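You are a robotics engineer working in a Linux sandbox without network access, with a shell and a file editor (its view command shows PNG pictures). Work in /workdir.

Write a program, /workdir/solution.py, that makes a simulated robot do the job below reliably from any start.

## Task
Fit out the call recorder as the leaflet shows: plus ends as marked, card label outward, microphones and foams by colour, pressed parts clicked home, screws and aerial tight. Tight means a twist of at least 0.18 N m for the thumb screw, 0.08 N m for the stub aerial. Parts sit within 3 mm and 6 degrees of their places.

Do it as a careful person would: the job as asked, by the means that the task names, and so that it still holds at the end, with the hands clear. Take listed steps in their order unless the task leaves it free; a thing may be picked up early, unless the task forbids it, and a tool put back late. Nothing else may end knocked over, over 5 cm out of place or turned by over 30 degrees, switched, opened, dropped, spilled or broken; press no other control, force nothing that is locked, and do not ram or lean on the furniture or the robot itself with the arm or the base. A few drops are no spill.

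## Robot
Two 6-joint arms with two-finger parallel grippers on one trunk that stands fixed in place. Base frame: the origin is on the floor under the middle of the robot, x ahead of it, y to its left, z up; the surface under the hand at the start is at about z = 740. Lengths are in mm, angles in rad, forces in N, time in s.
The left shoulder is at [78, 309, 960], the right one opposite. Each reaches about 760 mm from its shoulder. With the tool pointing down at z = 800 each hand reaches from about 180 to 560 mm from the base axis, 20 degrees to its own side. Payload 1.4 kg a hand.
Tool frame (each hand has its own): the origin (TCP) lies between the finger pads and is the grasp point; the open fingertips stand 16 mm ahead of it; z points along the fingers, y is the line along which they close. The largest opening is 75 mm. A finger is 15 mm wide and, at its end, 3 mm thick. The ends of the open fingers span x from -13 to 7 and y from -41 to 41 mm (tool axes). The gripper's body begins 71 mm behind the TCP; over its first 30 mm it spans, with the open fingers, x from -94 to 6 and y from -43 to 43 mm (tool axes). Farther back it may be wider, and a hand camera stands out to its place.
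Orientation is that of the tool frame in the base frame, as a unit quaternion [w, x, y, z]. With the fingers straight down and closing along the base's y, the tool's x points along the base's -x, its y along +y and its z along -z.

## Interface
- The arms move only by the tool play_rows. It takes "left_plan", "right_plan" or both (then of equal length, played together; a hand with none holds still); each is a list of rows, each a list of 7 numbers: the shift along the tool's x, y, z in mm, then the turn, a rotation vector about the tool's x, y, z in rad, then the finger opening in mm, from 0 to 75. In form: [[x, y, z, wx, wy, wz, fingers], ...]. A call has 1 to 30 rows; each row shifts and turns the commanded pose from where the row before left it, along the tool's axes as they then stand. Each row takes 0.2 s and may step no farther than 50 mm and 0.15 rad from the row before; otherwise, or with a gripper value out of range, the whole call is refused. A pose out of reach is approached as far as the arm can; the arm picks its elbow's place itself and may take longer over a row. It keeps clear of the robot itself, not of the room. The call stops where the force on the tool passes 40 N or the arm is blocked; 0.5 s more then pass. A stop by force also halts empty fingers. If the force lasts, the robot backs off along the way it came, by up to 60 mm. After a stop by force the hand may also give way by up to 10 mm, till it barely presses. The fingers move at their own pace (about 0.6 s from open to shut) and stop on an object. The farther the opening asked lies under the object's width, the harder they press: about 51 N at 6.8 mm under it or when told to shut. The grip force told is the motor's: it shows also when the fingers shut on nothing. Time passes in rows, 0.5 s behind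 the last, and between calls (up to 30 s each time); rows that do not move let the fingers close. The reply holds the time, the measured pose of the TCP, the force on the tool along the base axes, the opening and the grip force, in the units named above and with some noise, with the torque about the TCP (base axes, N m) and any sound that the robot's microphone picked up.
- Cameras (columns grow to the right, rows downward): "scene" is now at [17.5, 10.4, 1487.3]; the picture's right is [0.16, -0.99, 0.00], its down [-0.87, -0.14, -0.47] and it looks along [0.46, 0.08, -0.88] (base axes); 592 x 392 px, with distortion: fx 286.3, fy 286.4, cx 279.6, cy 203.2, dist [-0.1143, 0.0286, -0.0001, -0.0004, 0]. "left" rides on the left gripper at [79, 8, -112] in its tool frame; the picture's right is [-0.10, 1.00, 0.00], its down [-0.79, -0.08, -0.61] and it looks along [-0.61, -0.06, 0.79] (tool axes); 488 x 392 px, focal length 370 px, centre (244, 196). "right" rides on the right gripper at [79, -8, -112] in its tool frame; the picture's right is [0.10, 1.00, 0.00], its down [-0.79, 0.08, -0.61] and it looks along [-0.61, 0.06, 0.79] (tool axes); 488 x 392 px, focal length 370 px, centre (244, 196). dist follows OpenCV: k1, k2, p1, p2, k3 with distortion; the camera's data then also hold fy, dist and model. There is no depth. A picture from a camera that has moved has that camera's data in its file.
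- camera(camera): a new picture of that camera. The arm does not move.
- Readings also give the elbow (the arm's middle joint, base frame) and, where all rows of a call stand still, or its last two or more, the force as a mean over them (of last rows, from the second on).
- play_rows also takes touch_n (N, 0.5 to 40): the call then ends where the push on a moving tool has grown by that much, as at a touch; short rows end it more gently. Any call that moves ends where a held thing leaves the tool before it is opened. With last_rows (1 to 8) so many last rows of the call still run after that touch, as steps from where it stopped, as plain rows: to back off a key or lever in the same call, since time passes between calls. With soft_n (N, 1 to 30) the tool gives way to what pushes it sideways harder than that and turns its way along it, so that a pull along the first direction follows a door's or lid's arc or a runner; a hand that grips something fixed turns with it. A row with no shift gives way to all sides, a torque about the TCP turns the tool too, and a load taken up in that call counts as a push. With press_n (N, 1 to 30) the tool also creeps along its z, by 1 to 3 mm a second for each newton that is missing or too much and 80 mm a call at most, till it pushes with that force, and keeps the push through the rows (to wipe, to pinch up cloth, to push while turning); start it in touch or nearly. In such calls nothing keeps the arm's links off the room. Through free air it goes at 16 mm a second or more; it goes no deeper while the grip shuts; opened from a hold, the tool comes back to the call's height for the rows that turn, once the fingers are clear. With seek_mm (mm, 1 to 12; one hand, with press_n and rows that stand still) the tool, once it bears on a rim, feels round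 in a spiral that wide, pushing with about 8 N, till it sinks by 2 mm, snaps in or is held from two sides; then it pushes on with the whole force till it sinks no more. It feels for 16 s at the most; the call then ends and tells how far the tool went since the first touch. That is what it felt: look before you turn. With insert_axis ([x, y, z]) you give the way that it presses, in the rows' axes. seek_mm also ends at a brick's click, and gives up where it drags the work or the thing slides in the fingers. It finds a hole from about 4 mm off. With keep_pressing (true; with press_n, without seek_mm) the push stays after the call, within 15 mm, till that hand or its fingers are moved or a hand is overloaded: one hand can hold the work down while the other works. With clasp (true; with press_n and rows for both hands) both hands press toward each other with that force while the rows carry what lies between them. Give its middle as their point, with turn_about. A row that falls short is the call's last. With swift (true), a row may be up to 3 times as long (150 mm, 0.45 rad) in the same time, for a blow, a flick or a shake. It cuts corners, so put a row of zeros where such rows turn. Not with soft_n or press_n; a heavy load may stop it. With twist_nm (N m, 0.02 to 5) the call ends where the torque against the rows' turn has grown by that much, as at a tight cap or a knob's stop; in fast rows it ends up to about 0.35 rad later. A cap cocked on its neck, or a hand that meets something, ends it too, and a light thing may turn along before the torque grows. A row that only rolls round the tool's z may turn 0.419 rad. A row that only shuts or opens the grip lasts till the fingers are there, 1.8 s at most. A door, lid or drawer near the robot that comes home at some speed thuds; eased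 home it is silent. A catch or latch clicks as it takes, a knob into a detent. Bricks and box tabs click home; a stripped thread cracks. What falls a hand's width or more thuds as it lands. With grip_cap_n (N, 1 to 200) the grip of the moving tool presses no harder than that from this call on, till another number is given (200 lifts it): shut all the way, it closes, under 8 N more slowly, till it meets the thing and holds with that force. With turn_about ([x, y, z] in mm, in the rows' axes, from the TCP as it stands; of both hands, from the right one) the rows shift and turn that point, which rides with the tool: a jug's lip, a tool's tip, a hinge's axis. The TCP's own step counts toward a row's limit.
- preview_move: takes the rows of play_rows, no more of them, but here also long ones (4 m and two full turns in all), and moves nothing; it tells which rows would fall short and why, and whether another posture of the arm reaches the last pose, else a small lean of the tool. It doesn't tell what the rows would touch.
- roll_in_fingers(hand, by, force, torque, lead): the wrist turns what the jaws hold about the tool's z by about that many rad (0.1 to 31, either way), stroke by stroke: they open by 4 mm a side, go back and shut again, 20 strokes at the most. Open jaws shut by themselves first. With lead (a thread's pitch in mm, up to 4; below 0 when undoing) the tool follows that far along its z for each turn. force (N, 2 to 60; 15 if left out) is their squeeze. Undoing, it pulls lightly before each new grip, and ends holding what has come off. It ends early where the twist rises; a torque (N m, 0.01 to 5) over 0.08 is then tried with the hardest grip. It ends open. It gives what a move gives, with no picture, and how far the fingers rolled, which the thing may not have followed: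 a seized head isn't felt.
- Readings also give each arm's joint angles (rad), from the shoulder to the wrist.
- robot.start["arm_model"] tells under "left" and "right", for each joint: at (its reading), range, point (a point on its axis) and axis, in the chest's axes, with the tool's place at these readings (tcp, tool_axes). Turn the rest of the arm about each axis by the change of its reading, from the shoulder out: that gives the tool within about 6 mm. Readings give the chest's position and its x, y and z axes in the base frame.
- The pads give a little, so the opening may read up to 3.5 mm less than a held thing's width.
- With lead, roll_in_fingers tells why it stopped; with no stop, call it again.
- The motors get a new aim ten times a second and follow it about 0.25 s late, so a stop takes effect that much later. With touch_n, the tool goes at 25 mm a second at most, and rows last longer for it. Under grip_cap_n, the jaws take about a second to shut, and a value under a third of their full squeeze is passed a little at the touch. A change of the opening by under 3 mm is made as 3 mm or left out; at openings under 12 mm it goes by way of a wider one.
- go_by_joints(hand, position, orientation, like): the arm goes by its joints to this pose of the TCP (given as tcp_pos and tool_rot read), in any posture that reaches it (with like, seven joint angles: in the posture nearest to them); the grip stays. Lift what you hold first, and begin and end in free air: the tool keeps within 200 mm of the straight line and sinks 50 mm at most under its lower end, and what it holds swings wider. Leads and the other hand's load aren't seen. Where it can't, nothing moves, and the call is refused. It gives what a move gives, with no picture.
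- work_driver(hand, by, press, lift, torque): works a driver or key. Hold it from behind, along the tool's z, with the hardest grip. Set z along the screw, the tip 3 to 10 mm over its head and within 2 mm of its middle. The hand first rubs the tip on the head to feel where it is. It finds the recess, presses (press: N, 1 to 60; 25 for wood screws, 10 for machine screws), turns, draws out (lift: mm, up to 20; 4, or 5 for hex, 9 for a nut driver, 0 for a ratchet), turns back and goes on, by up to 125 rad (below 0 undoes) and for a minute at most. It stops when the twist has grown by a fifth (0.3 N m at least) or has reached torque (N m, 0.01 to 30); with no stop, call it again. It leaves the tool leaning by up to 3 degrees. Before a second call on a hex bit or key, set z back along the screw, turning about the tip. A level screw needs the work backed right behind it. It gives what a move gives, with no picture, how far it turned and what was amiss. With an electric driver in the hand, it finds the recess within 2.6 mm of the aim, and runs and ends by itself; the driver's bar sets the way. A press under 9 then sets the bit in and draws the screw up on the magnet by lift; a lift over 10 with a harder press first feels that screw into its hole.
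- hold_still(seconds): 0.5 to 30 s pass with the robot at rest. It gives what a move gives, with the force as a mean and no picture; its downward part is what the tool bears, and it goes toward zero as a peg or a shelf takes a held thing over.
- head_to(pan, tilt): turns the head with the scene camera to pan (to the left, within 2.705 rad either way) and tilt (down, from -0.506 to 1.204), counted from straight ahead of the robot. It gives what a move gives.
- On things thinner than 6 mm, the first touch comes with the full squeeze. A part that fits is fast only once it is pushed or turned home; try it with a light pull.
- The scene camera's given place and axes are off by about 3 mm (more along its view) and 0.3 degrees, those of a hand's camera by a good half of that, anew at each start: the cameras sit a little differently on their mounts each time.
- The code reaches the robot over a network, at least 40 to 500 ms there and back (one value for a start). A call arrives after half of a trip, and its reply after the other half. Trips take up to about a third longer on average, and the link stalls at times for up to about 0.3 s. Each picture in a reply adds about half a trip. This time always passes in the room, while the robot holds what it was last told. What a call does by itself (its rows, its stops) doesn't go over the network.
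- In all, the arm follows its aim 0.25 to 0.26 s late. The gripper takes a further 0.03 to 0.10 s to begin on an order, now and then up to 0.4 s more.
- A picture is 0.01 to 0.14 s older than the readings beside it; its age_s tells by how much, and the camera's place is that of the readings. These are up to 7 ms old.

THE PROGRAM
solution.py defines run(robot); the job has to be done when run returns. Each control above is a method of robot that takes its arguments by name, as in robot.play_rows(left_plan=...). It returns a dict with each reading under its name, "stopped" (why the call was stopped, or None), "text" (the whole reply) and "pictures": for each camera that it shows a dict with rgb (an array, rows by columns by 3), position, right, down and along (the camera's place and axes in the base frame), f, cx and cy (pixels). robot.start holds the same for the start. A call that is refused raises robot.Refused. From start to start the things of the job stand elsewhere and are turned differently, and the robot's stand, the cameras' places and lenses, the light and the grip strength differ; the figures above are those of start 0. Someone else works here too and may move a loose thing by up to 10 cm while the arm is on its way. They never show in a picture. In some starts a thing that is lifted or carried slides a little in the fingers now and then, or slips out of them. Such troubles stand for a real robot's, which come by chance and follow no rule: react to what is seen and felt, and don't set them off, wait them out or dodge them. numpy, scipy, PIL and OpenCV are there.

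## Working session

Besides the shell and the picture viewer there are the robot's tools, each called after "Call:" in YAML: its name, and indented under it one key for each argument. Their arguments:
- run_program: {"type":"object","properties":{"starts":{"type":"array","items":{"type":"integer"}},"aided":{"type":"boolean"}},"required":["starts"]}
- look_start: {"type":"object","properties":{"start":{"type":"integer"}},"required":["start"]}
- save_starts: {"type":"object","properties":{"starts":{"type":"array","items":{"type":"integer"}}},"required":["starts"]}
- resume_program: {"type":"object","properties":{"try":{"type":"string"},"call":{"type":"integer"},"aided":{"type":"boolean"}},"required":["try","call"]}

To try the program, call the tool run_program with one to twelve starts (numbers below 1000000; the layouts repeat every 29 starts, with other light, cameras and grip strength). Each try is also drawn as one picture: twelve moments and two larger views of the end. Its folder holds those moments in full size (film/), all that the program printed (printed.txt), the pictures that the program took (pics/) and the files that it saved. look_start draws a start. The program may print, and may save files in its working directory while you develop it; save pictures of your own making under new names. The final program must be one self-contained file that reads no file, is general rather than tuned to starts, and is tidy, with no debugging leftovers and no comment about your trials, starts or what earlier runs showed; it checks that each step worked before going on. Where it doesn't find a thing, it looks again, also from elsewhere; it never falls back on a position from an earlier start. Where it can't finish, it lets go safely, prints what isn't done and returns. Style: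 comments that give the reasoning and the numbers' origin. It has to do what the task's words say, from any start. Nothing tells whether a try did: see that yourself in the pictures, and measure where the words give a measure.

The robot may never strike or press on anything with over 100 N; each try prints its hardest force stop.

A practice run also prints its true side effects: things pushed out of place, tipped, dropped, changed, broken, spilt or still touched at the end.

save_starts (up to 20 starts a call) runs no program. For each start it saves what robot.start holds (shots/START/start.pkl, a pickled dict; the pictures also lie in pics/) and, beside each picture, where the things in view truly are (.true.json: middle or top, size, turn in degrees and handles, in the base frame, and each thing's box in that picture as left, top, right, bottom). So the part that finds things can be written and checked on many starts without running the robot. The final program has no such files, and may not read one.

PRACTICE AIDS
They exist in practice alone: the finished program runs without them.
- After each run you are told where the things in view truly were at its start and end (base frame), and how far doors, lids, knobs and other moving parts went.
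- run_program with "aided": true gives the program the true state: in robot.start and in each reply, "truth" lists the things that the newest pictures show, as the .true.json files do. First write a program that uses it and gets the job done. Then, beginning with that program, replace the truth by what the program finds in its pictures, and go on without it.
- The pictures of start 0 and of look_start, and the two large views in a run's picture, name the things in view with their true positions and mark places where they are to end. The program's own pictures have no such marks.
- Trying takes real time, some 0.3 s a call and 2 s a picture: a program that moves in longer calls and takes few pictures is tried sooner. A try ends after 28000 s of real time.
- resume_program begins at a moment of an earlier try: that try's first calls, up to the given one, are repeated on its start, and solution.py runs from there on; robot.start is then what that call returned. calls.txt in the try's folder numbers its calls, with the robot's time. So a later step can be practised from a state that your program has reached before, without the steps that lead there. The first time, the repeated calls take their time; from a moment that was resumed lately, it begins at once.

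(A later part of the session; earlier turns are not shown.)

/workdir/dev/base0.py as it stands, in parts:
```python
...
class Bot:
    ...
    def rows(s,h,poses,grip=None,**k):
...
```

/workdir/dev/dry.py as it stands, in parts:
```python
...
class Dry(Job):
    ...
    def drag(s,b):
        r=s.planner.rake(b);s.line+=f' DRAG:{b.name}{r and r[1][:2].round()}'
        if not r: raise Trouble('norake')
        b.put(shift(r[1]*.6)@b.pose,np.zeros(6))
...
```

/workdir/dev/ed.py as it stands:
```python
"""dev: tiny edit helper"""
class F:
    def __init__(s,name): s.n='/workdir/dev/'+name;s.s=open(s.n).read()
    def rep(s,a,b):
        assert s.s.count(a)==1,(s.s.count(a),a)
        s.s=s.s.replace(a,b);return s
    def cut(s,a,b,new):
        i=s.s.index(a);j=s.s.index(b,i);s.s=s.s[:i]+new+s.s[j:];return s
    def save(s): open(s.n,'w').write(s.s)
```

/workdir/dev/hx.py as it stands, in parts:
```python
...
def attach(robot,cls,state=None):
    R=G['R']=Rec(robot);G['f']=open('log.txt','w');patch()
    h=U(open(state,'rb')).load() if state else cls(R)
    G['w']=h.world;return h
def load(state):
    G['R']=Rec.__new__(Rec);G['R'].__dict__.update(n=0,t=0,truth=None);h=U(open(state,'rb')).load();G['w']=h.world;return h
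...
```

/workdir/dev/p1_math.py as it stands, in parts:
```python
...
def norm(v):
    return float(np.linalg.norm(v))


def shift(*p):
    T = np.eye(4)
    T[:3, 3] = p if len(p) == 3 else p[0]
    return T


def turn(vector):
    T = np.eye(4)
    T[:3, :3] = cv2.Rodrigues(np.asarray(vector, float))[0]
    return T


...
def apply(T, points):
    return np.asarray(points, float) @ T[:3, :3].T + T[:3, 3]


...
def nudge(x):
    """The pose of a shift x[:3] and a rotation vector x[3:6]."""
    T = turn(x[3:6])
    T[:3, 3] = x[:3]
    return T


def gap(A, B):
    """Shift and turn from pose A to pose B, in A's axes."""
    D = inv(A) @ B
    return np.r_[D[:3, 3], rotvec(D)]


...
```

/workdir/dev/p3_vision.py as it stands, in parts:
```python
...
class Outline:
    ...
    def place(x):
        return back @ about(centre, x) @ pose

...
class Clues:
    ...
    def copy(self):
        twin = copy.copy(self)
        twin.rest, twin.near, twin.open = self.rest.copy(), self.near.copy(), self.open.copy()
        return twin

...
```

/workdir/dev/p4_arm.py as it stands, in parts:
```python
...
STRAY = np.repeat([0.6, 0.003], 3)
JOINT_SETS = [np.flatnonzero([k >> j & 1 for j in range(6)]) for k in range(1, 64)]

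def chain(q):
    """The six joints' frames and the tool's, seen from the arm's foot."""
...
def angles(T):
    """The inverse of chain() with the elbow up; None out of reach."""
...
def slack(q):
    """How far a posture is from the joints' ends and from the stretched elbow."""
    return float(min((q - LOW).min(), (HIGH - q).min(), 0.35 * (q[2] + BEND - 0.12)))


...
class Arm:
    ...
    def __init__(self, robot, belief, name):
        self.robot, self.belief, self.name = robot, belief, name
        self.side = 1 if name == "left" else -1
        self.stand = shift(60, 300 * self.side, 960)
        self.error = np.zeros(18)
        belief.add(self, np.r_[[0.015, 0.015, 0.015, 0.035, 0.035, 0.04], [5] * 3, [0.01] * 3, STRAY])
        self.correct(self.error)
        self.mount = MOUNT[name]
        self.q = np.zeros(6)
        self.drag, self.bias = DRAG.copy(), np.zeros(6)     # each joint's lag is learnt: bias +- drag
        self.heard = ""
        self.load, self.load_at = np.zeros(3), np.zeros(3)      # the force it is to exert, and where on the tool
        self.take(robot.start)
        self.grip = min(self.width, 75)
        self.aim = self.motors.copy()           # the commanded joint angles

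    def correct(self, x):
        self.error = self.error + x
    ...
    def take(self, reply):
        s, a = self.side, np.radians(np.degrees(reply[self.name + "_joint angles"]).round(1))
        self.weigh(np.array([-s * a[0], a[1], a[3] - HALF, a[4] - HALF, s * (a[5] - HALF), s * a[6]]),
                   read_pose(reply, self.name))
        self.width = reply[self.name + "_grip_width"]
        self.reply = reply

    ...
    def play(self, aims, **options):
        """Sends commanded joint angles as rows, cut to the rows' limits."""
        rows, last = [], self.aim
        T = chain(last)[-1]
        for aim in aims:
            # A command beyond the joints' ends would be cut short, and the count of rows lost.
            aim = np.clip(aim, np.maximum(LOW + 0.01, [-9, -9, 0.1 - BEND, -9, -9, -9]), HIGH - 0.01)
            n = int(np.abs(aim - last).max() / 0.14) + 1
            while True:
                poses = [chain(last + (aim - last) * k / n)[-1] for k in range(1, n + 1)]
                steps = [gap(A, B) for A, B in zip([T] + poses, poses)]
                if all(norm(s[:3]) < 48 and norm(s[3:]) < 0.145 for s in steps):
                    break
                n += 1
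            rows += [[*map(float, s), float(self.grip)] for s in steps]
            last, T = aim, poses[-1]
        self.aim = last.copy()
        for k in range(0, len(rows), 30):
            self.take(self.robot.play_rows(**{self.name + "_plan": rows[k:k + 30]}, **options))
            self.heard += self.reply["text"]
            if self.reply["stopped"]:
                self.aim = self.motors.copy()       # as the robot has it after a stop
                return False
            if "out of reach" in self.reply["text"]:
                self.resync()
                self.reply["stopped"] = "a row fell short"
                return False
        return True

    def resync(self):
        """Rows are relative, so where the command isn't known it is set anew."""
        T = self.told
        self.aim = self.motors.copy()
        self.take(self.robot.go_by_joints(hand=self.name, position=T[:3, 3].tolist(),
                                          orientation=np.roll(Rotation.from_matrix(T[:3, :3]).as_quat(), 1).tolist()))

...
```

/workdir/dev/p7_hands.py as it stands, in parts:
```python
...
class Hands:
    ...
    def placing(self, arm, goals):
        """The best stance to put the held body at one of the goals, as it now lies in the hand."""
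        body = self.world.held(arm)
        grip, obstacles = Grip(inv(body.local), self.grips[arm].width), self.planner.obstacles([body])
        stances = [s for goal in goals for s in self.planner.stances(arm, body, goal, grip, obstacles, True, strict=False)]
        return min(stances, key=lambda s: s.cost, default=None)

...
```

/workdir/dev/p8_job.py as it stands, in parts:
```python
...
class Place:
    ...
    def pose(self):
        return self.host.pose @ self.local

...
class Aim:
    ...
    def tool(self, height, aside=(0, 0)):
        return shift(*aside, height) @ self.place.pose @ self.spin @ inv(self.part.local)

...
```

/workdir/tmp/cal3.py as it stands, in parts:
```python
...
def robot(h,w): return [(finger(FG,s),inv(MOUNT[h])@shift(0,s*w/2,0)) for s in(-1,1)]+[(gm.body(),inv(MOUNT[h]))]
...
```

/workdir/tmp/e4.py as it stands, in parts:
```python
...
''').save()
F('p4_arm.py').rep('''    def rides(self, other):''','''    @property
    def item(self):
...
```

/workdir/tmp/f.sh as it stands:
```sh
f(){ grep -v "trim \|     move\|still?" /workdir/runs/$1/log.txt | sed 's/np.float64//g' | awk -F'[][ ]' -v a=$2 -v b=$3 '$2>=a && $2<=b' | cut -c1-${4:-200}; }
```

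```bash
cd /workdir && sed 's/np.float64//g' runs/025_start64/log.txt | awk -F'[][ ]' '($2>=1397 && $2<=1410) || ($2>=1367 && $2<=1386)' | cut -c1-150; cat > tmp/c5.py <<'E'
import sys,glob,os; sys.path.insert(0,'/workdir/dev')
from hx import *
for run,ns,name in (('025_start64',(1397,1401),'yellow microphone'),('025_start68',(976,979),'red microphone')):
  for n in ns:
    d=pickle.load(open(f'runs/{run}/ov/{n:04d}.pkl','rb'))
    T=d['pose']@inv(d['mounts'][1]);M=d['things'][name]
    print(n,T[:3,3],T[:3,2],T[:3,1],'grip pt in tool',apply(inv(T)@M,np.array([0,0,48.])),'world',apply(M,np.array([0,0,48.])),M[:3,2])
E
python tmp/c5.py
```

```text
[1367 2388] still? [ 0.04 -0.04  0.24  0.04 -0.38  0.08]
[1367 2388] look right [('yellow microphone', 0.0, (0.99))] ov/1367.jpg
[1368 2390]    trim [ 4.79  1.74  9.02  4.42  0.32 -6.12] [0. 0. 0. 0. 0. 0.]
[1368 2390]      move [3 4 5 6] [-40.05  39.24  -2.88  -6.73]
[1369 2391]    trim [ 4.88  2.62  8.05  9.5  -2.4  -3.51] [ 0.    0.   -3.5   3.5   0.57 -3.5 ]
[1369 2391]      move [3 4 6] [-33.85  28.42  -9.9 ]
[1370 2392]    trim [ 2.99  1.5   4.97  4.3  -0.63  2.76] [ 0.    0.   -6.9   6.9   0.55 -4.16]
[1370 2392]      move [3 4 6] [-20.56  16.75  -2.22]
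[1371 2393]    trim [1.81 0.95 3.21 2.75 1.23 3.86] [  0.     0.   -10.31  10.31   0.54  -4.42]
[1371 2393]      move [4] [-9.95]
[1372 2394]    trim [-4.04 -1.43  0.18 -7.93 27.63  3.63] [ 0.    0.   -9.89 13.39  0.52 -4.24]
[1372 2394]      move [4] [17.54]
[1373 2396]    trim [-2.9  -0.96  1.41 -6.54 24.21  3.67] [ 0.    0.   -9.84 16.82  0.52 -4.22]
[1373 2396]      move [3 4] [-17.49  39.76]
[1374 2397]    trim [ 4.05  1.91  4.5   6.41 -7.51  3.96] [  0.     0.   -12.83  17.22   0.49  -4.  ]
[1374 2397]      move [3] [-13.04]
[1375 2398]    trim [ 2.47  1.26  3.15  4.59 -3.    3.93] [  0.     0.   -15.62  17.09   0.49  -3.97]
[1375 2398]      move [4] [-12.86]
[1376 2400]    trim [-1.04 -0.17  1.42 -1.57 12.21  3.8 ] [  0.     0.   -15.26  18.11   0.48  -3.88]
[1377 2401]    trim [ 0.23 -1.46 -0.35 -6.64  2.22 -1.84] [  0.     0.   -14.56  17.29   0.45  -3.7 ]
[1377 2401] at grip 14 [ 0.09  1.36 -0.48 -0.01 -0.    0.  ]
[1378 2402] shut 14.6 57.6
[1379 2405] lifted [ 7.66 -0.33  1.58 -0.    0.02 -0.  ]
[1381 2406] still? [-0.33  0.07 -0.26 -0.1  -0.04  0.05]
[1381 2406] look right [('yellow microphone', (0.63), (0.8))] ov/1381.jpg
[1381 2406] in hand [ 1.77 -0.04  2.51  0.   -0.02  0.  ] yellow microphone:[ 0.9 -9.7  1.8]
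[1384 2413] still? [-0.03  0.05  0.1  -0.44 -0.21 -0.87]
[1384 2413] look right [('yellow microphone', (0.57), (0.79))] ov/1384.jpg
[1386 2417] down [ 1.4  11.2  -4.03 -0.04  0.01  0.04] [-6.4, -6.9, 17.7]
[1397 2438] still? [-0.21  0.19 -0.06 -1.03  0.43  0.78]
[1397 2438] look right [('yellow microphone', (0.6), (1.0))] ov/1397.jpg
[1401 2442] still? [ 0.04  0.1   0.24  0.29 -0.4   0.12]
[1401 2442] look right [('yellow microphone', (0.57), (0.95))] ov/1401.jpg
[1402 2444]    trim [ 0.86  2.78  7.44  5.34 -3.07 -6.42] [ 0.  0. -0.  0.  0. -0.]
[1402 2444]      move [1 2 4 5 6] [  7.75 -28.9   22.52   5.3  -12.01]
[1403 2446]    trim [  2.81   2.1    2.91   6.35 -13.05  -9.07] [ 1.59 -2.85 -0.   -2.67  2.26 -3.5 ]
[1403 2446]      move [4 5] [-16.79  15.55]
[1404 2447]    trim [-1.02  0.62  1.13 -5.18  8.3  -9.92] [ 1.54 -2.75 -0.   -0.61  4.39 -3.38]
[1405 2448]    trim [  4.43   1.21  -0.61  -0.26 -14.52 -10.98] [ 1.42 -2.53 -0.   -0.56  4.05 -3.11]
[1405 2448]      move [1 4 5 6] [  5.79 -24.32  -6.39 -19.01]
[1406 2450]    trim [  4.34   1.2   -0.57  -0.35 -13.69 -10.91] [ 4.85 -2.53 -0.   -4.06  0.54 -6.61]
[1406 2450]      move [1 4 5 6] [  5.67 -23.72  -6.12 -19.04]
[1407 2451]    trim [  4.3    1.2   -0.57  -0.38 -13.42 -10.91] [  8.29  -2.53  -0.    -7.56  -2.96 -10.11]
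[1407 2451]      move [1 4 5 6] [  5.67 -23.53  -6.1  -19.1 ]
[1408 2452]    trim [  4.3    1.2   -0.57  -0.38 -13.42 -10.91] [ 11.72  -2.53  -0.   -11.06  -6.46 -13.61]
[1408 2452]      move [1 4 5 6] [  5.67 -23.53  -6.1  -19.1 ]
[1408 2452] at grip 0.0 [-0.57 -4.11 -1.17  0.02  0.   -0.  ]
[1408 2452] !! Trying again: the fingers did not get round the yellow microphone
1397 [ 292.76 -148.55  794.27] [-0.04  0.62 -0.79] [ 1.    0.03 -0.02] grip pt in tool [-17.68  11.44  39.77] world [ 302.83 -137.62  751.8 ] [ 0.03 -1.   -0.06]
1401 [ 291.38 -145.05  776.19] [-0.04  0.62 -0.78] [ 1.    0.04 -0.03] grip pt in tool [-8.79 14.13 23.89] world [ 304.56 -136.5   751.69] [ 0.01 -1.   -0.06]
976 [599.46 -91.4  796.36] [ 0.32  0.37 -0.87] [-0.75  0.66  0.  ] grip pt in tool [20.56 -7.8  43.51] world [607.56 -93.74 748.34] [-0.93 -0.37 -0.07]
979 [ 605.4  -103.94  776.94] [ 0.3   0.36 -0.88] [-0.76  0.65  0.01] grip pt in tool [ 4.6   8.16 29.71] world [605.59 -90.97 748.62] [-0.92 -0.38 -0.06]
```

```bash
cd /workdir && cat > tmp/c6.py <<'E'
import sys,glob,os; sys.path.insert(0,'/workdir/dev')
from hx import *
np.set_printoptions(precision=0,suppress=True,linewidth=200)
for run in sys.argv[1:]:
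  last={}
  for p in sorted(glob.glob(f'runs/{run}/state/*.pkl')):
    h=load(p);s=''
    for a in h.world.arms:
        parked=abs(a.pose[1,3])>540 and a.pose[2,3]>980
        d=(a.aim-a.motors)*1e3
        if parked and norm(d-last.get(a.name,999))>2: s+=f' {a.name} {d}';last[a.name]=d
    if s: print(run,p[-8:-4],s,[round(x*1e3) for a in h.world.arms for x in a.drag[1:3]])
E
python tmp/c6.py 025_start64 025_start68 025_start66; head -c 1500 runs/025_start64/calls.txt; grep -c . runs/025_start64/calls.txt; grep "go_by" runs/025_start64/calls.txt | cut -c1-100
```

```text
025_start64 0062  right [-10. -19.  10.  18.   7. -20.] [19, 15, 19, 14]
025_start64 0103  right [-4. -7.  0.  9.  4. -6.] [19, 15, 19, 14]
025_start64 0164  right [-4. -4. -1.  8.  5. -4.] [23, 15, 19, 14]
025_start64 0250  left [ 10. -25.  25.   5.   7. -27.] [24, 15, 21, 14]
025_start64 0291  right [ -8. -19.  13.  20. -11. -15.] [26, 15, 21, 20]
025_start64 0387  right [-7. -7. -3. 13. -3. -5.] [24, 15, 21, 20]
025_start64 0573  right [-7. -1. -3. 10.  0. -4.] [22, 16, 21, 20]
025_start64 0703  left [ 11. -24.  19.  19.  15.  13.] [19, 16, 21, 20]
025_start64 0915  right [-16.  -7. -18.  47. -14. -14.] [26, 16, 24, 21]
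025_start64 0943  left [ 22. -17. -32.  27.  -6.  23.] [26, 16, 25, 21]
025_start64 0961  right [-12. -20. -25.  36.  -8. -16.] [28, 16, 25, 21]
025_start64 1129  left [ 30. -19. -20.  27.   9.  19.] [28, 16, 27, 21]
025_start64 1247  right [-14. -25. -19.  28.   7. -31.] [28, 16, 27, 21]
025_start64 1293  left [ 27. -18. -32.  27.  -7. -17.] [28, 16, 27, 21]
025_start64 1346  left [ 22.  -5. -15.  16.  -3. -11.] [28, 16, 27, 21]
025_start68 0051  right [ -2.  14. -17.  10.   7. -19.] [19, 14, 19, 14]
025_start68 0258  right [ 1.  0. -2.  4.  0. -4.] [23, 16, 19, 14]
025_start68 0517  left [  1. -18.  10.  15.  -1.  22.] [24, 17, 19, 14]
025_start68 0632  right [-0. -6. -0.  6.  3.  5.] [21, 17, 19, 14]
025_start68 0680  left [  8. -16. -13.  10.   3.  30.] [21, 17, 19, 14]
025_start68 0969  right [-11. -18.   6.  22.   2.  26.] [21, 21, 28, 15]
025_start66 0056  left [ 12. -22. -21.  21.   0.  15.] [19, 14, 19, 14]
025_start66 0504  left [ 18. -33.  34.  10.  -9.  14.] [28, 21, 19, 14]
025_start66 0904  left [ 12. -19.  -7.   9. -18.  23.] [22, 21, 24, 15]
025_start66 1235  left [ 12. -21.  -2.   5. -18. -27.] [21, 20, 24, 14]
1 0.9 s go_by_joints
2 1.7 s go_by_joints
3 6.1 s play_rows
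4 9.6 s play_rows
5 10.9 s head_to
6 11.0 s camera
7 19.1 s play_rows
8 19.2 s camera
9 20.4 s hold_still
10 24.9 s play_rows
11 25.0 s camera
12 26.1 s hold_still
13 30.1 s play_rows
14 30.2 s camera
15 31.3 s hold_still
16 31.4 s camera
17 32.6 s hold_still
18 37.9 s play_rows
19 37.9 s camera
20 39.1 s hold_still
21 43.2 s play_rows
22 43.3 s camera
23 44.5 s hold_still
24 47.5 s play_rows
25 47.6 s camera
26 48.7 s hold_still
27 53.2 s play_rows
28 59.6 s play_rows
29 59.7 s camera
30 60.8 s hold_still
31 66.7 s play_rows
32 66.7 s camera
33 67.9 s hold_still
34 71.1 s play_rows
35 71.2 s camera
36 72.3 s hold_still
37 82.5 s play_rows
38 86.1 s play_rows
39 91.5 s play_rows
40 91.7 s camera
41 92.8 s hold_still
42 94.6 s play_rows
43 94.7 s camera
44 95.8 s hold_still
45 97.8 s play_rows
46 99.0 s play_rows
47 100.8 s play_rows
48 102.0 s play_rows
49 103.2 s play_rows
50 104.8 s play_rows
51 107.6 s play_rows
52 112.9 s play_rows
53 113.0 s camera
54 114.1 s hold_still
55 116.2 s play_rows
56 118.0 s play_rows
57 119.2 s play_rows
58 120.6 s play_rows
59 122.6 s play_rows
60 124.0 s play_rows
61 124.2 s camera
62 125.3 s hold_still
63 137.2 s play_rows
64 141.0 s play_rows
65 141.1 s camera
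66 142.2 s hold_still
67 143.9 s play_rows
68 144.0 s camera
69 145.2 s hold_still
70 147.2 s play_rows
71 148.8 s play_rows
72 149.7 s play_rows
73 152.3 s play_rows
74 152.4 s camera
75 153.6 s hold_still
76 160.5 s play_r1408
1 0.9 s go_by_joints
2 1.7 s go_by_joints
```

```bash
cd /workdir && cat > solution.py <<'E'
import sys; sys.path.insert(0,'/workdir/dev')
from hx import *
def run(robot):
    h=attach(robot,Job);a=h.world.arms[1]
    def show(tag,T0): 
        a.take(robot.hold_still(seconds=0.5));print(tag,gap(T0,a.told)*(1,1,1,1e3,1e3,1e3))
    for tag,row in (('rot4e-4',[0,0,0,0,0,4e-4]),('shift.04',[0,.04,0,0,0,0]),('rot 14e-4',[0,0,0,0,0,-14e-4])):
        T0=a.told
        for k in range(8): robot.play_rows(right_plan=[row+[75.]]*30)
        show(tag,T0)
    T=a.told
    r=robot.go_by_joints(hand='right',position=T[:3,3].tolist(),orientation=np.roll(Rotation.from_matrix(T[:3,:3]).as_quat(),1).tolist(),like=a.reply['right_joint angles'])
    print(r['text'][:300]);a.take(r);a.aim=a.motors.copy();show('resync',T)
    a.resync();q0=a.aim.copy()
    def rest():
        out=[]
        for s in (1,-1):
            a.play([q0+s*.06]*2+[q0]*3);out.append(a.aim-a.motors)
        print('offset',np.mean(out,0)*1e3,'drag',(out[1]-out[0])/2*1e3)
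    rest()
    for k in range(3):
        for _ in range(2):
            a.play([q0+np.r_[0,0,0,0,0,x] for x in (1.8,-1.8)]+[q0])
        rest()
    for k in range(2):
        a.play([q0+np.r_[-.8,.1,-.3,.3,.6,.8],q0+np.r_[-.4,-.2,-.3,.7,-.6,-.8],q0]*2)
        rest()
E
```

```text
(no output)
```

Call:
run_program:
  starts: [1]
  aided: true

```text
start 1: the program ran to its end; ended at 304 s after 60 calls; force stops 0; side effects: none; picture: runs/026_start1/film.png
truly, at the start (base frame, mm): recorder case middle [422.0, 4.0, 764.0], turned -72.0 degrees; drier canister middle [492.0, 211.0, 764.0], turned 74.0 degrees; recorder lid middle [683.0, 143.0, 760.0], turned 98.0 degrees; recorder cell middle [349.0, 271.0, 753.0], turned 112.0 degrees; recorder cell middle [401.0, 369.0, 753.0], turned 142.0 degrees; recorder cell middle [472.0, 404.0, 758.0], turned 110.0 degrees; recorder cell middle [613.0, -18.0, 753.0], turned 174.0 degrees; memory card middle [484.0, 351.0, 765.0], turned -88.0 degrees; thumb screw middle [435.0, -328.0, 770.0], turned -65.0 degrees; thumb screw middle [460.0, -383.0, 770.0], turned -65.0 degrees; stub aerial middle [510.0, -343.0, 804.0], turned -65.0 degrees; red microphone middle [636.0, -117.0, 750.0], turned -36.0 degrees; yellow microphone middle [598.0, -176.0, 750.0], turned 13.0 degrees; red foam windshield middle [382.0, -220.0, 790.0], turned -65.0 degrees; yellow foam windshield middle [407.0, -275.0, 790.0], turned -65.0 degrees; drilled block middle [450.0, -288.0, 759.0], turned -65.0 degrees
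truly, at the end (base frame, mm): recorder case middle [422.0, 4.0, 764.0], turned -72.0 degrees; drier canister middle [492.0, 211.0, 764.0], turned 74.0 degrees; recorder lid middle [683.0, 143.0, 760.0], turned 98.0 degrees; recorder cell middle [349.0, 271.0, 753.0], turned 112.0 degrees; recorder cell middle [401.0, 369.0, 753.0], turned 142.0 degrees; recorder cell middle [472.0, 404.0, 758.0], turned 110.0 degrees; recorder cell middle [613.0, -18.0, 753.0], turned 174.0 degrees; memory card middle [484.0, 351.0, 765.0], turned -88.0 degrees; thumb screw middle [435.0, -328.0, 770.0], turned -65.0 degrees; thumb screw middle [460.0, -383.0, 770.0], turned -65.0 degrees; stub aerial middle [510.0, -343.0, 804.0], turned -65.0 degrees; red microphone middle [636.0, -117.0, 750.0], turned -36.0 degrees; yellow microphone middle [598.0, -176.0, 750.0], turned 13.0 degrees; red foam windshield middle [382.0, -220.0, 790.0], turned -65.0 degrees; yellow foam windshield middle [407.0, -275.0, 790.0], turned -65.0 degrees; drilled block middle [450.0, -288.0, 759.0], turned -65.0 degrees
rot4e-4 [-0.17  0.62  0.37  0.44  1.07 63.79]
shift.04 [ 0.53 -0.64  0.08  0.88  1.03  4.71]
rot 14e-4 [   0.35   -1.6    -1.02   -2.12   -4.61 -301.46]
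t: 172.9
left_tcp_pos: [275.4, 440.6, 997.0]
left_tool_rot: [-0.008, -0.003, 1.0, 0.003]
left_force: [0.4, 0.1, -0.3]
left_torque: [0.0, -0.01, 0.0]
left_grip_width: 75.0
left_grip_force: 0.0
left_joint angles: [-0.49, 0.099, 0.0, 1.656, 1.396, 1.583, -0.485]
left_elbow: [101.1, 321.9, 1223.0]
right
resync [ 0.1  -0.24  0.05  0.29 -0.5   2.26]
offset [-0.99 -1.08 -1.77 -1.24  1.14 -0.02] drag [ 4.98 13.72 18.13  9.06 11.5  14.09]
offset [-0.64  2.1  -5.46 -1.01  1.31 -1.11] drag [ 4.86 13.73 15.98  9.94 11.31 11.41]
offset [ -1.53   7.05 -11.91   0.88   1.98   0.77] drag [ 5.25 13.73 18.61  8.29 10.56 11.6 ]
offset [ -2.02  13.11 -22.27   4.44   2.82   2.7 ] drag [ 5.44 15.82 13.98 11.45 11.25 15.18]
offset [  1.7   13.3  -23.38   6.37   0.09  -2.24] drag [ 5.94 13.5  16.41 10.69  6.73  9.91]
offset [  1.95  13.38 -29.29  11.13   2.72   0.88] drag [ 3.92 13.24 18.59  7.78 11.58 15.06]
```

```bash
cd /workdir && python - <<'E'
import sys; sys.path.insert(0,'dev')
from ed import F
F('p4_arm.py').rep('''        rows, last = [], self.aim
        T = chain(last)[-1]
''','''        rows, last = [], self.aim
''').rep('''                steps = [gap(A, B) for A, B in zip([T] + poses, poses)]
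                if all(norm(s[:3]) < 48 and norm(s[3:]) < 0.145 for s in steps):
                    break
                n += 1
            rows += [[*map(float, s), float(self.grip)] for s in steps]
            last, T = aim, poses[-1]
''','''                if all(norm(s[:3]) < 48 and norm(s[3:]) < 0.145 for s in map(gap, [self.sent] + poses, poses)):
                    break
                n += 1
            for T in poses:
                # The robot rounds each row. What is lost so goes into the next one, lest it add up.
                row = np.rint(gap(self.sent, T) / ROW_GRAIN) * ROW_GRAIN
                rows.append([*map(float, row), float(self.grip)])
                self.sent = self.sent @ nudge(row)
            last = aim
''').rep('''                self.aim = self.motors.copy()       # as the robot has it after a stop
''','''                self.start_anew()       # as the robot does after a stop
''').rep('''        self.aim = self.motors.copy()           # the commanded joint angles
''','''        self.start_anew()

    def start_anew(self):
        """Takes the commanded joint angles, and the pose that the rows add up to, from the readings."""
        self.aim, self.sent = self.motors.copy(), chain(self.motors)[-1]
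''').rep('''        self.aim = self.motors.copy()
        self.take(self.robot.go_by_joints(hand=self.name, position=T[:3, 3].tolist(),
''','''        self.start_anew()
        self.take(self.robot.go_by_joints(hand=self.name, position=T[:3, 3].tolist(), like=self.reply[self.name + "_joint angles"],
''').rep('''JOINT_SETS =''','''ROW_GRAIN = np.repeat([0.1, np.radians(0.01)], 3)       # the steps in which rows are taken
JOINT_SETS =''').save()
E
cat > solution.py <<'E'
import sys; sys.path.insert(0,'/workdir/dev')
from hx import *
def run(robot):
    h=attach(robot,Job);a=h.world.arms[1]
    def show(tag,T0): 
        a.take(robot.hold_still(seconds=0.5));print(tag,gap(T0,a.told)*(1,1,1,1e3,1e3,1e3))
    for tag,row in (('rot .8e-4',[0,0,0,0,0,.8e-4]),('rot 2.4e-4',[0,0,0,0,0,2.4e-4]),('rot 5.9e-4',[0,0,0,0,0,5.9e-4]),('shift.14',[0,.14,0,0,0,0])):
        robot.play_rows(right_plan=[list(np.sign(row)*(1,1,1,1,1,.003))+[75.]]*20);a.take(robot.hold_still(seconds=1))
        T0=a.told
        for k in range(8): robot.play_rows(right_plan=[row+[75.]]*30)
        show(tag,T0)
    a.resync();q0=a.aim.copy()
    def rest():
        out=[]
        for s in (1,-1):
            a.play([q0+s*.06]*2+[q0]*3);out.append(a.aim-a.motors)
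        print('offset',np.mean(out,0)*1e3,'drag',(out[1]-out[0])/2*1e3)
    rest()
    for k in range(3):
        for _ in range(2):
            a.play([q0+np.r_[0,0,0,0,0,x] for x in (1.4,-1.8)]+[q0])
        rest()
    for k in range(3):
        a.play([q0+np.r_[-.8,.1,-.3,.3,.6,.8],q0+np.r_[-.4,-.2,-.3,.7,-.6,-.8],q0]*2)
        rest()
E
sed -n '/def nudge/,/^def /p;/def gap/,/^def /p' dev/p1_math.py
```

```text
def nudge(x):
    """The pose of a shift x[:3] and a rotation vector x[3:6]."""
    T = turn(x[3:6])
    T[:3, 3] = x[:3]
    return T


def gap(A, B):
def gap(A, B):
    """Shift and turn from pose A to pose B, in A's axes."""
    D = inv(A) @ B
    return np.r_[D[:3, 3], rotvec(D)]


def about(point, x):
```

Call:
run_program:
  starts: [1]
  aided: true

```text
start 1: the program ran to its end; ended at 389 s after 79 calls; force stops 0; side effects: none; picture: runs/027_start1/film.png
truly, at the start (base frame, mm): recorder case middle [422.0, 4.0, 764.0], turned -72.0 degrees; drier canister middle [492.0, 211.0, 764.0], turned 74.0 degrees; recorder lid middle [683.0, 143.0, 760.0], turned 98.0 degrees; recorder cell middle [349.0, 271.0, 753.0], turned 112.0 degrees; recorder cell middle [401.0, 369.0, 753.0], turned 142.0 degrees; recorder cell middle [472.0, 404.0, 758.0], turned 110.0 degrees; recorder cell middle [613.0, -18.0, 753.0], turned 174.0 degrees; memory card middle [484.0, 351.0, 765.0], turned -88.0 degrees; thumb screw middle [435.0, -328.0, 770.0], turned -65.0 degrees; thumb screw middle [460.0, -383.0, 770.0], turned -65.0 degrees; stub aerial middle [510.0, -343.0, 804.0], turned -65.0 degrees; red microphone middle [636.0, -117.0, 750.0], turned -36.0 degrees; yellow microphone middle [598.0, -176.0, 750.0], turned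 13.0 degrees; red foam windshield middle [382.0, -220.0, 790.0], turned -65.0 degrees; yellow foam windshield middle [407.0, -275.0, 790.0], turned -65.0 degrees; drilled block middle [450.0, -288.0, 759.0], turned -65.0 degrees
truly, at the end (base frame, mm): recorder case middle [422.0, 4.0, 764.0], turned -72.0 degrees; drier canister middle [492.0, 211.0, 764.0], turned 74.0 degrees; recorder lid middle [683.0, 143.0, 760.0], turned 98.0 degrees; recorder cell middle [349.0, 271.0, 753.0], turned 112.0 degrees; recorder cell middle [401.0, 369.0, 753.0], turned 142.0 degrees; recorder cell middle [472.0, 404.0, 758.0], turned 110.0 degrees; recorder cell middle [613.0, -18.0, 753.0], turned 174.0 degrees; memory card middle [484.0, 351.0, 765.0], turned -88.0 degrees; thumb screw middle [435.0, -328.0, 770.0], turned -65.0 degrees; thumb screw middle [460.0, -383.0, 770.0], turned -65.0 degrees; stub aerial middle [510.0, -343.0, 804.0], turned -65.0 degrees; red microphone middle [636.0, -117.0, 750.0], turned -36.0 degrees; yellow microphone middle [598.0, -176.0, 750.0], turned 13.0 degrees; red foam windshield middle [382.0, -220.0, 790.0], turned -65.0 degrees; yellow foam windshield middle [407.0, -275.0, 790.0], turned -65.0 degrees; drilled block middle [450.0, -288.0, 759.0], turned -65.0 degrees
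rot .8e-4 [ 0.21 -0.29  0.05  0.9   0.86  7.4 ]
rot 2.4e-4 [ 0.12 -0.76  0.34  1.21  3.15 40.31]
rot 5.9e-4 [  0.24  -0.35   1.21   4.34   4.39 127.32]
shift.14 [-1.47 24.77  0.08 -3.67 -1.82  1.38]
offset [ 0.18  0.6  -3.19  0.77 -0.05 -1.13] drag [ 4.43 13.32 19.48  8.02 11.36 10.24]
offset [-0.69 -3.61 -0.99  0.57  2.3   1.52] drag [ 4.57 17.49 13.14 11.2  10.97 13.35]
offset [-0.07 -5.27  1.   -2.94  2.19  0.78] drag [ 7.08 17.45 14.49 12.88  9.77  8.92]
offset [ 0.35 -2.87  0.01 -4.82  1.68 -0.31] drag [ 3.72 18.03 12.04 14.67  9.06 11.48]
offset [-0.01 -4.18 -0.93 -1.41  2.26  0.35] drag [ 5.6  14.1  16.3  12.06  8.06  8.26]
offset [ 1.15 -1.69 -1.97  2.04  0.18 -0.22] drag [ 3.48 15.56 17.2   7.62 11.13 13.02]
offset [-1.23 -3.98  0.22 -1.11  3.1  -1.44] drag [ 2.43 22.06 10.43 14.95 10.58 12.05]
```

```bash
cd /workdir && cat > tmp/c7.py <<'E'
import sys,glob,os; sys.path.insert(0,'/workdir/dev')
from hx import *
h=load('runs/025_start60/state/0273.pkl');w=h.world;arm=w.arms[0];card=w.card;place=h.places[4]
for a in (-.22,-.15,-.08,0,.08,.15,.22):
    goal=place.pose@turn(a*Y);tool=goal@inv(card.local)
    q=angles(inv(arm.foot)@tool@inv(arm.stray));qh=angles(inv(arm.foot)@shift(0,0,45)@tool@inv(arm.stray))
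    print(a,h.placing(arm,[goal]) is not None,tool[:3,3],tool[:3,2],q,q is not None and slack(q),qh,qh is not None and slack(qh))
print(LOW,HIGH)
E
python tmp/c7.py
```

```text
-0.22 False [291.03 -75.68 782.23] [-0.45 -0.   -0.89] [-0.84  1.37 -1.   -0.04 -0.36  0.79] 0.007695678192139788 [-0.84  1.33 -1.11  0.1  -0.36  0.79] -0.13753791478840305
-0.15 False [288.62 -75.71 782.89] [-0.39 -0.   -0.92] [-0.86  1.25 -0.8  -0.18 -0.31  0.82] 0.1450555372883264 [-0.85  1.2  -0.87 -0.05 -0.31  0.82] 0.017339811043621367
-0.08 True [286.17 -75.74 783.38] [-0.32 -0.   -0.95] [-0.87  1.16 -0.65 -0.29 -0.26  0.86] 0.19533754532711925 [-0.87  1.1  -0.72 -0.16 -0.26  0.85] 0.127722506534506
0 True [283.34 -75.77 783.73] [-0.24 -0.   -0.97] [-0.9   1.08 -0.52 -0.4  -0.21  0.89] 0.24195187884138178 [-0.9   1.02 -0.59 -0.27 -0.21  0.89] 0.217813366303959
0.08 True [280.49 -75.8  783.86] [-0.16 -0.   -0.99] [-0.92  1.   -0.41 -0.49 -0.15  0.93] 0.28160321879868067 [-0.92  0.94 -0.47 -0.36 -0.15  0.92] 0.2577774501222078
0.15 True [277.99 -75.82 783.78] [-0.1 -0.  -1. ] [-0.95  0.95 -0.32 -0.57 -0.09  0.95] 0.31229846985806115 [-0.95  0.88 -0.39 -0.44 -0.09  0.95] 0.2886259534624592
0.22 False [275.5  -75.85 783.52] [-0.03 -0.   -1.  ] [-0.97  0.9  -0.24 -0.64 -0.04  0.98] 0.3400864345941449 [-0.97  0.83 -0.31 -0.5  -0.04  0.98] 0.3165687730731867
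[-2.58 -1.54 -1.54 -3.11 -1.54 -2.06] [ 2.58  2.06  1.48 -0.03  1.54  2.06]
```

```bash
cd /workdir && . tmp/f.sh;  f 025_start66 826 850 190; echo; f 025_start68 620 680 190; echo; f 025_start66 440 504 170; grep -h "stroke\|check screw\|check aer" runs/025_start64/log.txt | sed 's/np.float64//g' | cut -c1-140
```

```text
[832 1457] shut 24.2 22.4
[833 1463]    >> stopped in row 21 (left hand): the held thing left the tool; the commanded pose is now the measured one
[833 1463]  stroke 10 0.02 38.0 [-2.66 17.69  4.35 -0.07 -0.06 -1.42] [0.2, 0.2, -0.5] 0.0 stopped in row 21 (left hand): the held thing left the tool; the commanded pose is now the measured
[835 1465] !! Trying again: stopped in row 21 (left hand): the held thing left the tool; the commanded pose is now the measured one
[838 1469] advance thumb screw
[841 1476] look left [('screw 2', (0.71), (0.97))] ov/0841.jpg
[845 1481] look left [('screw 2', (0.71), (0.95))] ov/0845.jpg

[621 1045]  stroke 9 0.22 35.4 [-7.07  0.12  0.39 -0.02 -0.02 -0.05] [-1.8, -3.3, 5.1] 24.1 
[626 1056] shut 24.5 28.8
[627 1063]    >> stopped in row 27 (left hand): the held thing left the tool; the commanded pose is now the measured one
[627 1063]  stroke 10 0.01 38.2 [-13.86  11.47   5.46  -0.04  -0.06  -0.74] [-0.2, -0.9, -0.1] 0.0 stopped in row 27 (left hand): the held thing left the tool; the commanded pose is now the 
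[629 1066] !! Trying again: stopped in row 27 (left hand): the held thing left the tool; the commanded pose is now the measured one
[632 1070] advance thumb screw
[636 1079] look left [('screw 2', (0.77), (0.98))] ov/0636.jpg
[640 1084] look left [('screw 2', (0.74), (0.95))] ov/0640.jpg
[644 1090] at grip 14 [-0.46 -0.49  0.44  0.01 -0.   -0.  ]
[644 1090] strokes of 3.9 left 45.5 [281.0, 52.0, 785.0] yaw 56.0 tilt 0
[648 1096] shut 24.2 23.4
[650 1104]  stroke 0 0.38 41.7 [-3.89 -0.6   1.83 -0.01 -0.03 -0.06] [0.9, -3.6, 2.7] 24.5 
[656 1117] shut 23.9 22.5
[658 1124]  stroke 1 0.39 45.2 [-4.08 -0.4   2.6  -0.02 -0.03 -0.07] [0.6, -3.8, 2.2] 24.4 
[664 1131] look left [('lid', (0.54), (0.53)), ('screw 2', (0.53), (0.98))] ov/0664.jpg
[664 1131] check screw 2 True True 0 True [ 0.21 -0.14  0.  ] [281.0, 53.0, 785.0] yaw 49.0 tilt 0 [302.0, -49.0, 764.0] yaw -90.0 tilt 0
[664 1131] advance thumb screw
[664 1131] ===== thumb screw screw 1 right 5.0 [ 0.38  0.09 -0.92] [600.0, -355.0, 752.0] yaw -75.0 tilt 90
[668 1145] look right [('screw 1', (0.75), (1.0))] ov/0668.jpg
[671 1148] look right [('screw 1', (0.75), (1.0))] ov/0671.jpg
[676 1156] at grip 14 [-0.84 -1.12 -1.19  0.    0.    0.03]
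[677 1157] shut 23.2 58.0
[678 1160] lifted [ 7.62 -1.11  7.82 -0.    0.02  0.  ]
[680 1161] look right [('screw 1', (0.82), (0.93))] ov/0680.jpg
[680 1161] in hand [-1.99  0.02 -0.37  0.   -0.01  0.  ] screw 1:[ 5.  -2.1 -0.8]
[680 1161] advance thumb screw

[444 709] hop [-21.35 -15.53] -> [-23.09 -16.59   4.25] [-1.7, -0.4, 5.3] [1.09 1.12]
[453 720] hop [-18.86 -13.79] -> [-23.4  -17.16   4.71] [-2.0, 0.6, 4.4] [1.09 1.12]
[459 727] hop [-14.68 -10.4 ] -> [-18.93 -13.99   2.39] [-1.8, 1.0, 3.3] [1.09 1.12]
[460 729] glided [ 17.18 -24.37  -0.33] [-3.0, 4.0, 0.4]
[460 729] !! Trying again: the lid did not go down into its place
[463 733] advance lid
[466 736] look left [('case', (0.78), (0.08)), ('lid', (0.64), (0.46))] ov/0466.jpg
[470 740] look left [('case', (0.77), (0.11)), ('lid', (0.65), (0.48))] ov/0470.jpg
[470 740] in hand [ 0.6   0.16  1.92  0.   -0.04  0.  ] case:[-10.5  -2.2   1.6] lid:[-10.1  -2.8   1.3]
[480 753] hop [-1.2  -0.77] -> [-0.78 -0.54  2.75] [-1.2, 1.1, -0.1] [1.09 1.12]
[481 754] glided [-0.94 -0.14 -0.57] [1.4, -3.9, 4.3]
[482 756] bear 6.0 [-0.23  0.31 -0.34] [4.6, -6.7, 11.5] None None
[483 758] bear 12.0 [-0.76  0.29 -1.36] [5.1, -6.0, 18.4] None None
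[490 766] look left [('case', (0.71), (0.56)), ('lid', (0.65), (0.68))] ov/0490.jpg
[490 766] check lid True False 1 True [0.78 0.06 0.  ] [345.0, -22.0, 782.0] yaw 91.0 tilt 0 [324.0, -23.0, 764.0] yaw 91.0 tilt 0
[490 766] advance thumb screw
[490 766] ===== thumb screw screw 1 right 5.1 [ 0.28 -0.35 -0.89] [405.0, -246.0, 753.0] yaw -52.0 tilt 90
[494 781] look right [('screw 1', (0.73), (1.0))] ov/0494.jpg
[497 785] look right [('screw 1', (0.74), (1.0))] ov/0497.jpg
[500 790] at grip 14 [-0.59 -0.94 -0.42  0.   -0.   -0.  ]
[501 791] shut 23.8 58.9
[502 794] lifted [-0.25 -0.92  1.38  0.01 -0.    0.  ]
[504 795] look right [('screw 1', (0.81), (0.96))] ov/0504.jpg
[504 795] in hand [-0.75  0.02  0.71 -0.    0.01 -0.  ] screw 1:[-13.6  -2.6   1.8]
[504 795] advance thumb screw
[810 1270] check screw 1 False False 0 True [0.8  6.18 0.03] [328.0, -27.0, 791.0] yaw -117.0 tilt 0 [307.0, 75.0, 764.0] yaw 90.0 tilt 0
[820 1293] strokes of 3.9 left 45.5 [328.0, -27.0, 791.0] yaw -117.0 tilt 0
[825 1305]  stroke 0 0.0 3.6 [-3.02  1.26  2.6  -0.01 -0.   -0.02] [0.7, -2.2, 2.5] 24.4 
[832 1324]  stroke 1 0.03 7.2 [-5.66  1.97  2.01 -0.02 -0.02 -0.02] [0.8, -2.8, 2.8] 23.8 
[840 1345]  stroke 2 0.07 10.8 [-5.16  1.98  0.58 -0.01 -0.02 -0.  ] [0.3, -1.6, 3.4] 24.4 
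[850 1368]  stroke 3 0.03 14.4 [-4.06  1.87 -1.68 -0.02 -0.   -0.02] [0.7, -2.3, 4.0] 24.4 
[857 1387]  stroke 4 0.03 18.1 [-4.12  1.86 -0.1  -0.01 -0.02 -0.02] [1.1, -2.5, 3.0] 23.8 
[864 1406]  stroke 5 0.08 21.7 [-3.98  2.05  0.9  -0.01 -0.01 -0.03] [0.9, -1.7, 4.6] 24.1 
[874 1429]  stroke 6 0.01 25.3 [-4.93  1.88  1.77 -0.01 -0.01 -0.01] [0.3, -3.6, 1.4] 24.4 
[883 1451]  stroke 7 0.01 28.9 [-5.78  1.76  3.38 -0.01 -0.01 -0.02] [1.2, -3.3, 2.3] 23.8 
[891 1472]  stroke 8 0.06 32.5 [-4.76  1.98  1.75 -0.01 -0.01 -0.01] [1.2, -3.2, 1.9] 24.1 
[901 1494]  stroke 9 0.38 36.1 [-5.35  1.97  1.65 -0.02 -0.01 -0.06] [0.8, -3.9, 2.8] 24.6 
[909 1515]  stroke 10 0.45 39.6 [ 0.85  1.38  2.96 -0.02  0.01 -0.05] [0.4, -3.2, 3.0] 24.4 
[915 1522] check screw 1 True True 0 True [ 0.62 -0.37  0.  ] [328.0, -27.0, 785.0] yaw -11.0 tilt 0 [306.0, 75.0, 764.0] yaw 90.0 tilt 0
[985 1643] check screw 2 False False 0 True [0.68 5.34 0.03] [326.0, 177.0, 791.0] yaw 106.0 tilt 0 [306.0, 75.0, 764.0] yaw 90.0 tilt 0
[996 1659] strokes of 3.9 left 45.5 [326.0, 177.0, 791.0] yaw 106.0 tilt 0
[1001 1670]  stroke 0 0.03 3.5 [-0.68 -0.12 -0.   -0.01  0.   -0.04] [0.4, -0.2, 3.4] 24.1 
[1011 1694]  stroke 1 0.05 7.0 [-0.87 -0.06  2.35 -0.    0.   -0.03] [-0.1, -0.9, 1.7] 24.1 
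[1020 1716]  stroke 2 0.02 10.6 [ 0.69  0.12  1.8  -0.    0.01 -0.01] [0.3, -1.5, 1.9] 24.1 
[1030 1738]  stroke 3 0.04 14.1 [-0.64  0.19  1.67 -0.01  0.01 -0.02] [1.0, -2.2, 3.2] 24.4 
[1039 1760]  stroke 4 0.03 17.6 [ 0.17 -0.07  1.45 -0.01  0.01 -0.01] [2.0, -1.3, 3.0] 24.1 
[1049 1783]  stroke 5 0.04 21.1 [ 0.1   0.16  1.34 -0.    0.01 -0.04] [-0.2, -1.7, 2.1] 24.1 
[1059 1806]  stroke 6 0.03 24.6 [-0.13  0.29  1.54 -0.01  0.01 -0.03] [1.3, -2.0, 1.9] 24.4 
[1068 1828]  stroke 7 0.03 28.2 [-1.38  0.16  2.23 -0.01 -0.01 -0.03] [1.5, -2.5, 2.2] 24.4 
[1076 1848]  stroke 8 0.03 31.7 [ 0.63  0.32  1.67 -0.01  0.01 -0.02] [1.1, -2.1, 0.5] 24.1 
[1086 1871]  stroke 9 0.36 35.2 [ 9.33 -0.98  2.12 -0.01  0.04 -0.07] [3.4, -1.0, -0.5] 24.1 
[1096 1894]  stroke 10 0.18 38.7 [ 8.31 -1.15  3.96 -0.01  0.03 -0.07] [3.4, -1.3, -0.9] 24.4 
[1104 1914]  stroke 11 0.41 42.2 [-2.74  0.18  2.66 -0.02 -0.02 -0.07] [0.6, -3.5, 1.9] 24.6 
[1110 1920] check screw 2 True True 0 False [0. 0. 0.] [327.0, 177.0, 785.0] yaw -153.0 tilt 0 [306.0, 75.0, 764.0] yaw 90.0 tilt 0
[1168 2005] check aerial False False 0 True [3.83 2.96 0.02] [246.0, 75.0, 818.0] yaw 37.0 tilt 0 [306.0, 75.0, 764.0] yaw 90.0 tilt 0
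[1184 2037] strokes of 2.88 left 27.8 [246.0, 75.0, 818.0] yaw 37.0 tilt 0
[1189 2048]  stroke 0 0.06 2.5 [-2.13 -0.62  0.26 -0.01 -0.01 -0.01] [0.8, -0.4, 5.2] 20.2 
[1196 2065]  stroke 1 0.04 5.0 [-2.04 -0.92  1.36 -0.01 -0.   -0.03] [0.8, -1.2, 3.4] 20.2 
[1202 2080]  stroke 2 0.05 7.5 [-1.45 -0.48  2.09 -0.01  0.01 -0.03] [1.1, -0.7, 2.8] 20.2 
[1209 2097]  stroke 3 0.03 10.0 [-1.21 -0.4   1.46 -0.01  0.   -0.01] [0.4, -1.8, 2.0] 20.4 
[1215 2113]  stroke 4 0.02 12.5 [-1.86 -0.78  1.62 -0.01  0.01 -0.02] [0.3, -1.5, 1.6] 20.2 
[1221 2128]  stroke 5 0.01 15.0 [-1.15 -0.8   0.5  -0.01  0.01 -0.02] [-0.1, -1.2, 2.2] 20.2 
[1228 2145]  stroke 6 0.16 17.5 [-2.59 -0.56  1.69 -0.01 -0.01 -0.04] [0.8, -1.3, 2.8] 20.7 
[1234 2161]  stroke 7 0.19 20.0 [ 5.54 -2.05  3.51 -0.    0.02 -0.05] [2.9, 0.9, 0.3] 20.4 
[1241 2177]  stroke 8 0.22 22.5 [ 5.17 -2.14  3.27  0.    0.01 -0.06] [2.4, 0.7, 1.2] 20.7 
[1247 2184] check aerial True True 0 True [0.21 0.42 0.  ] [246.0, 75.0, 815.0] yaw 35.0 tilt 0 [306.0, 75.0, 764.0] yaw 90.0 tilt 0
```

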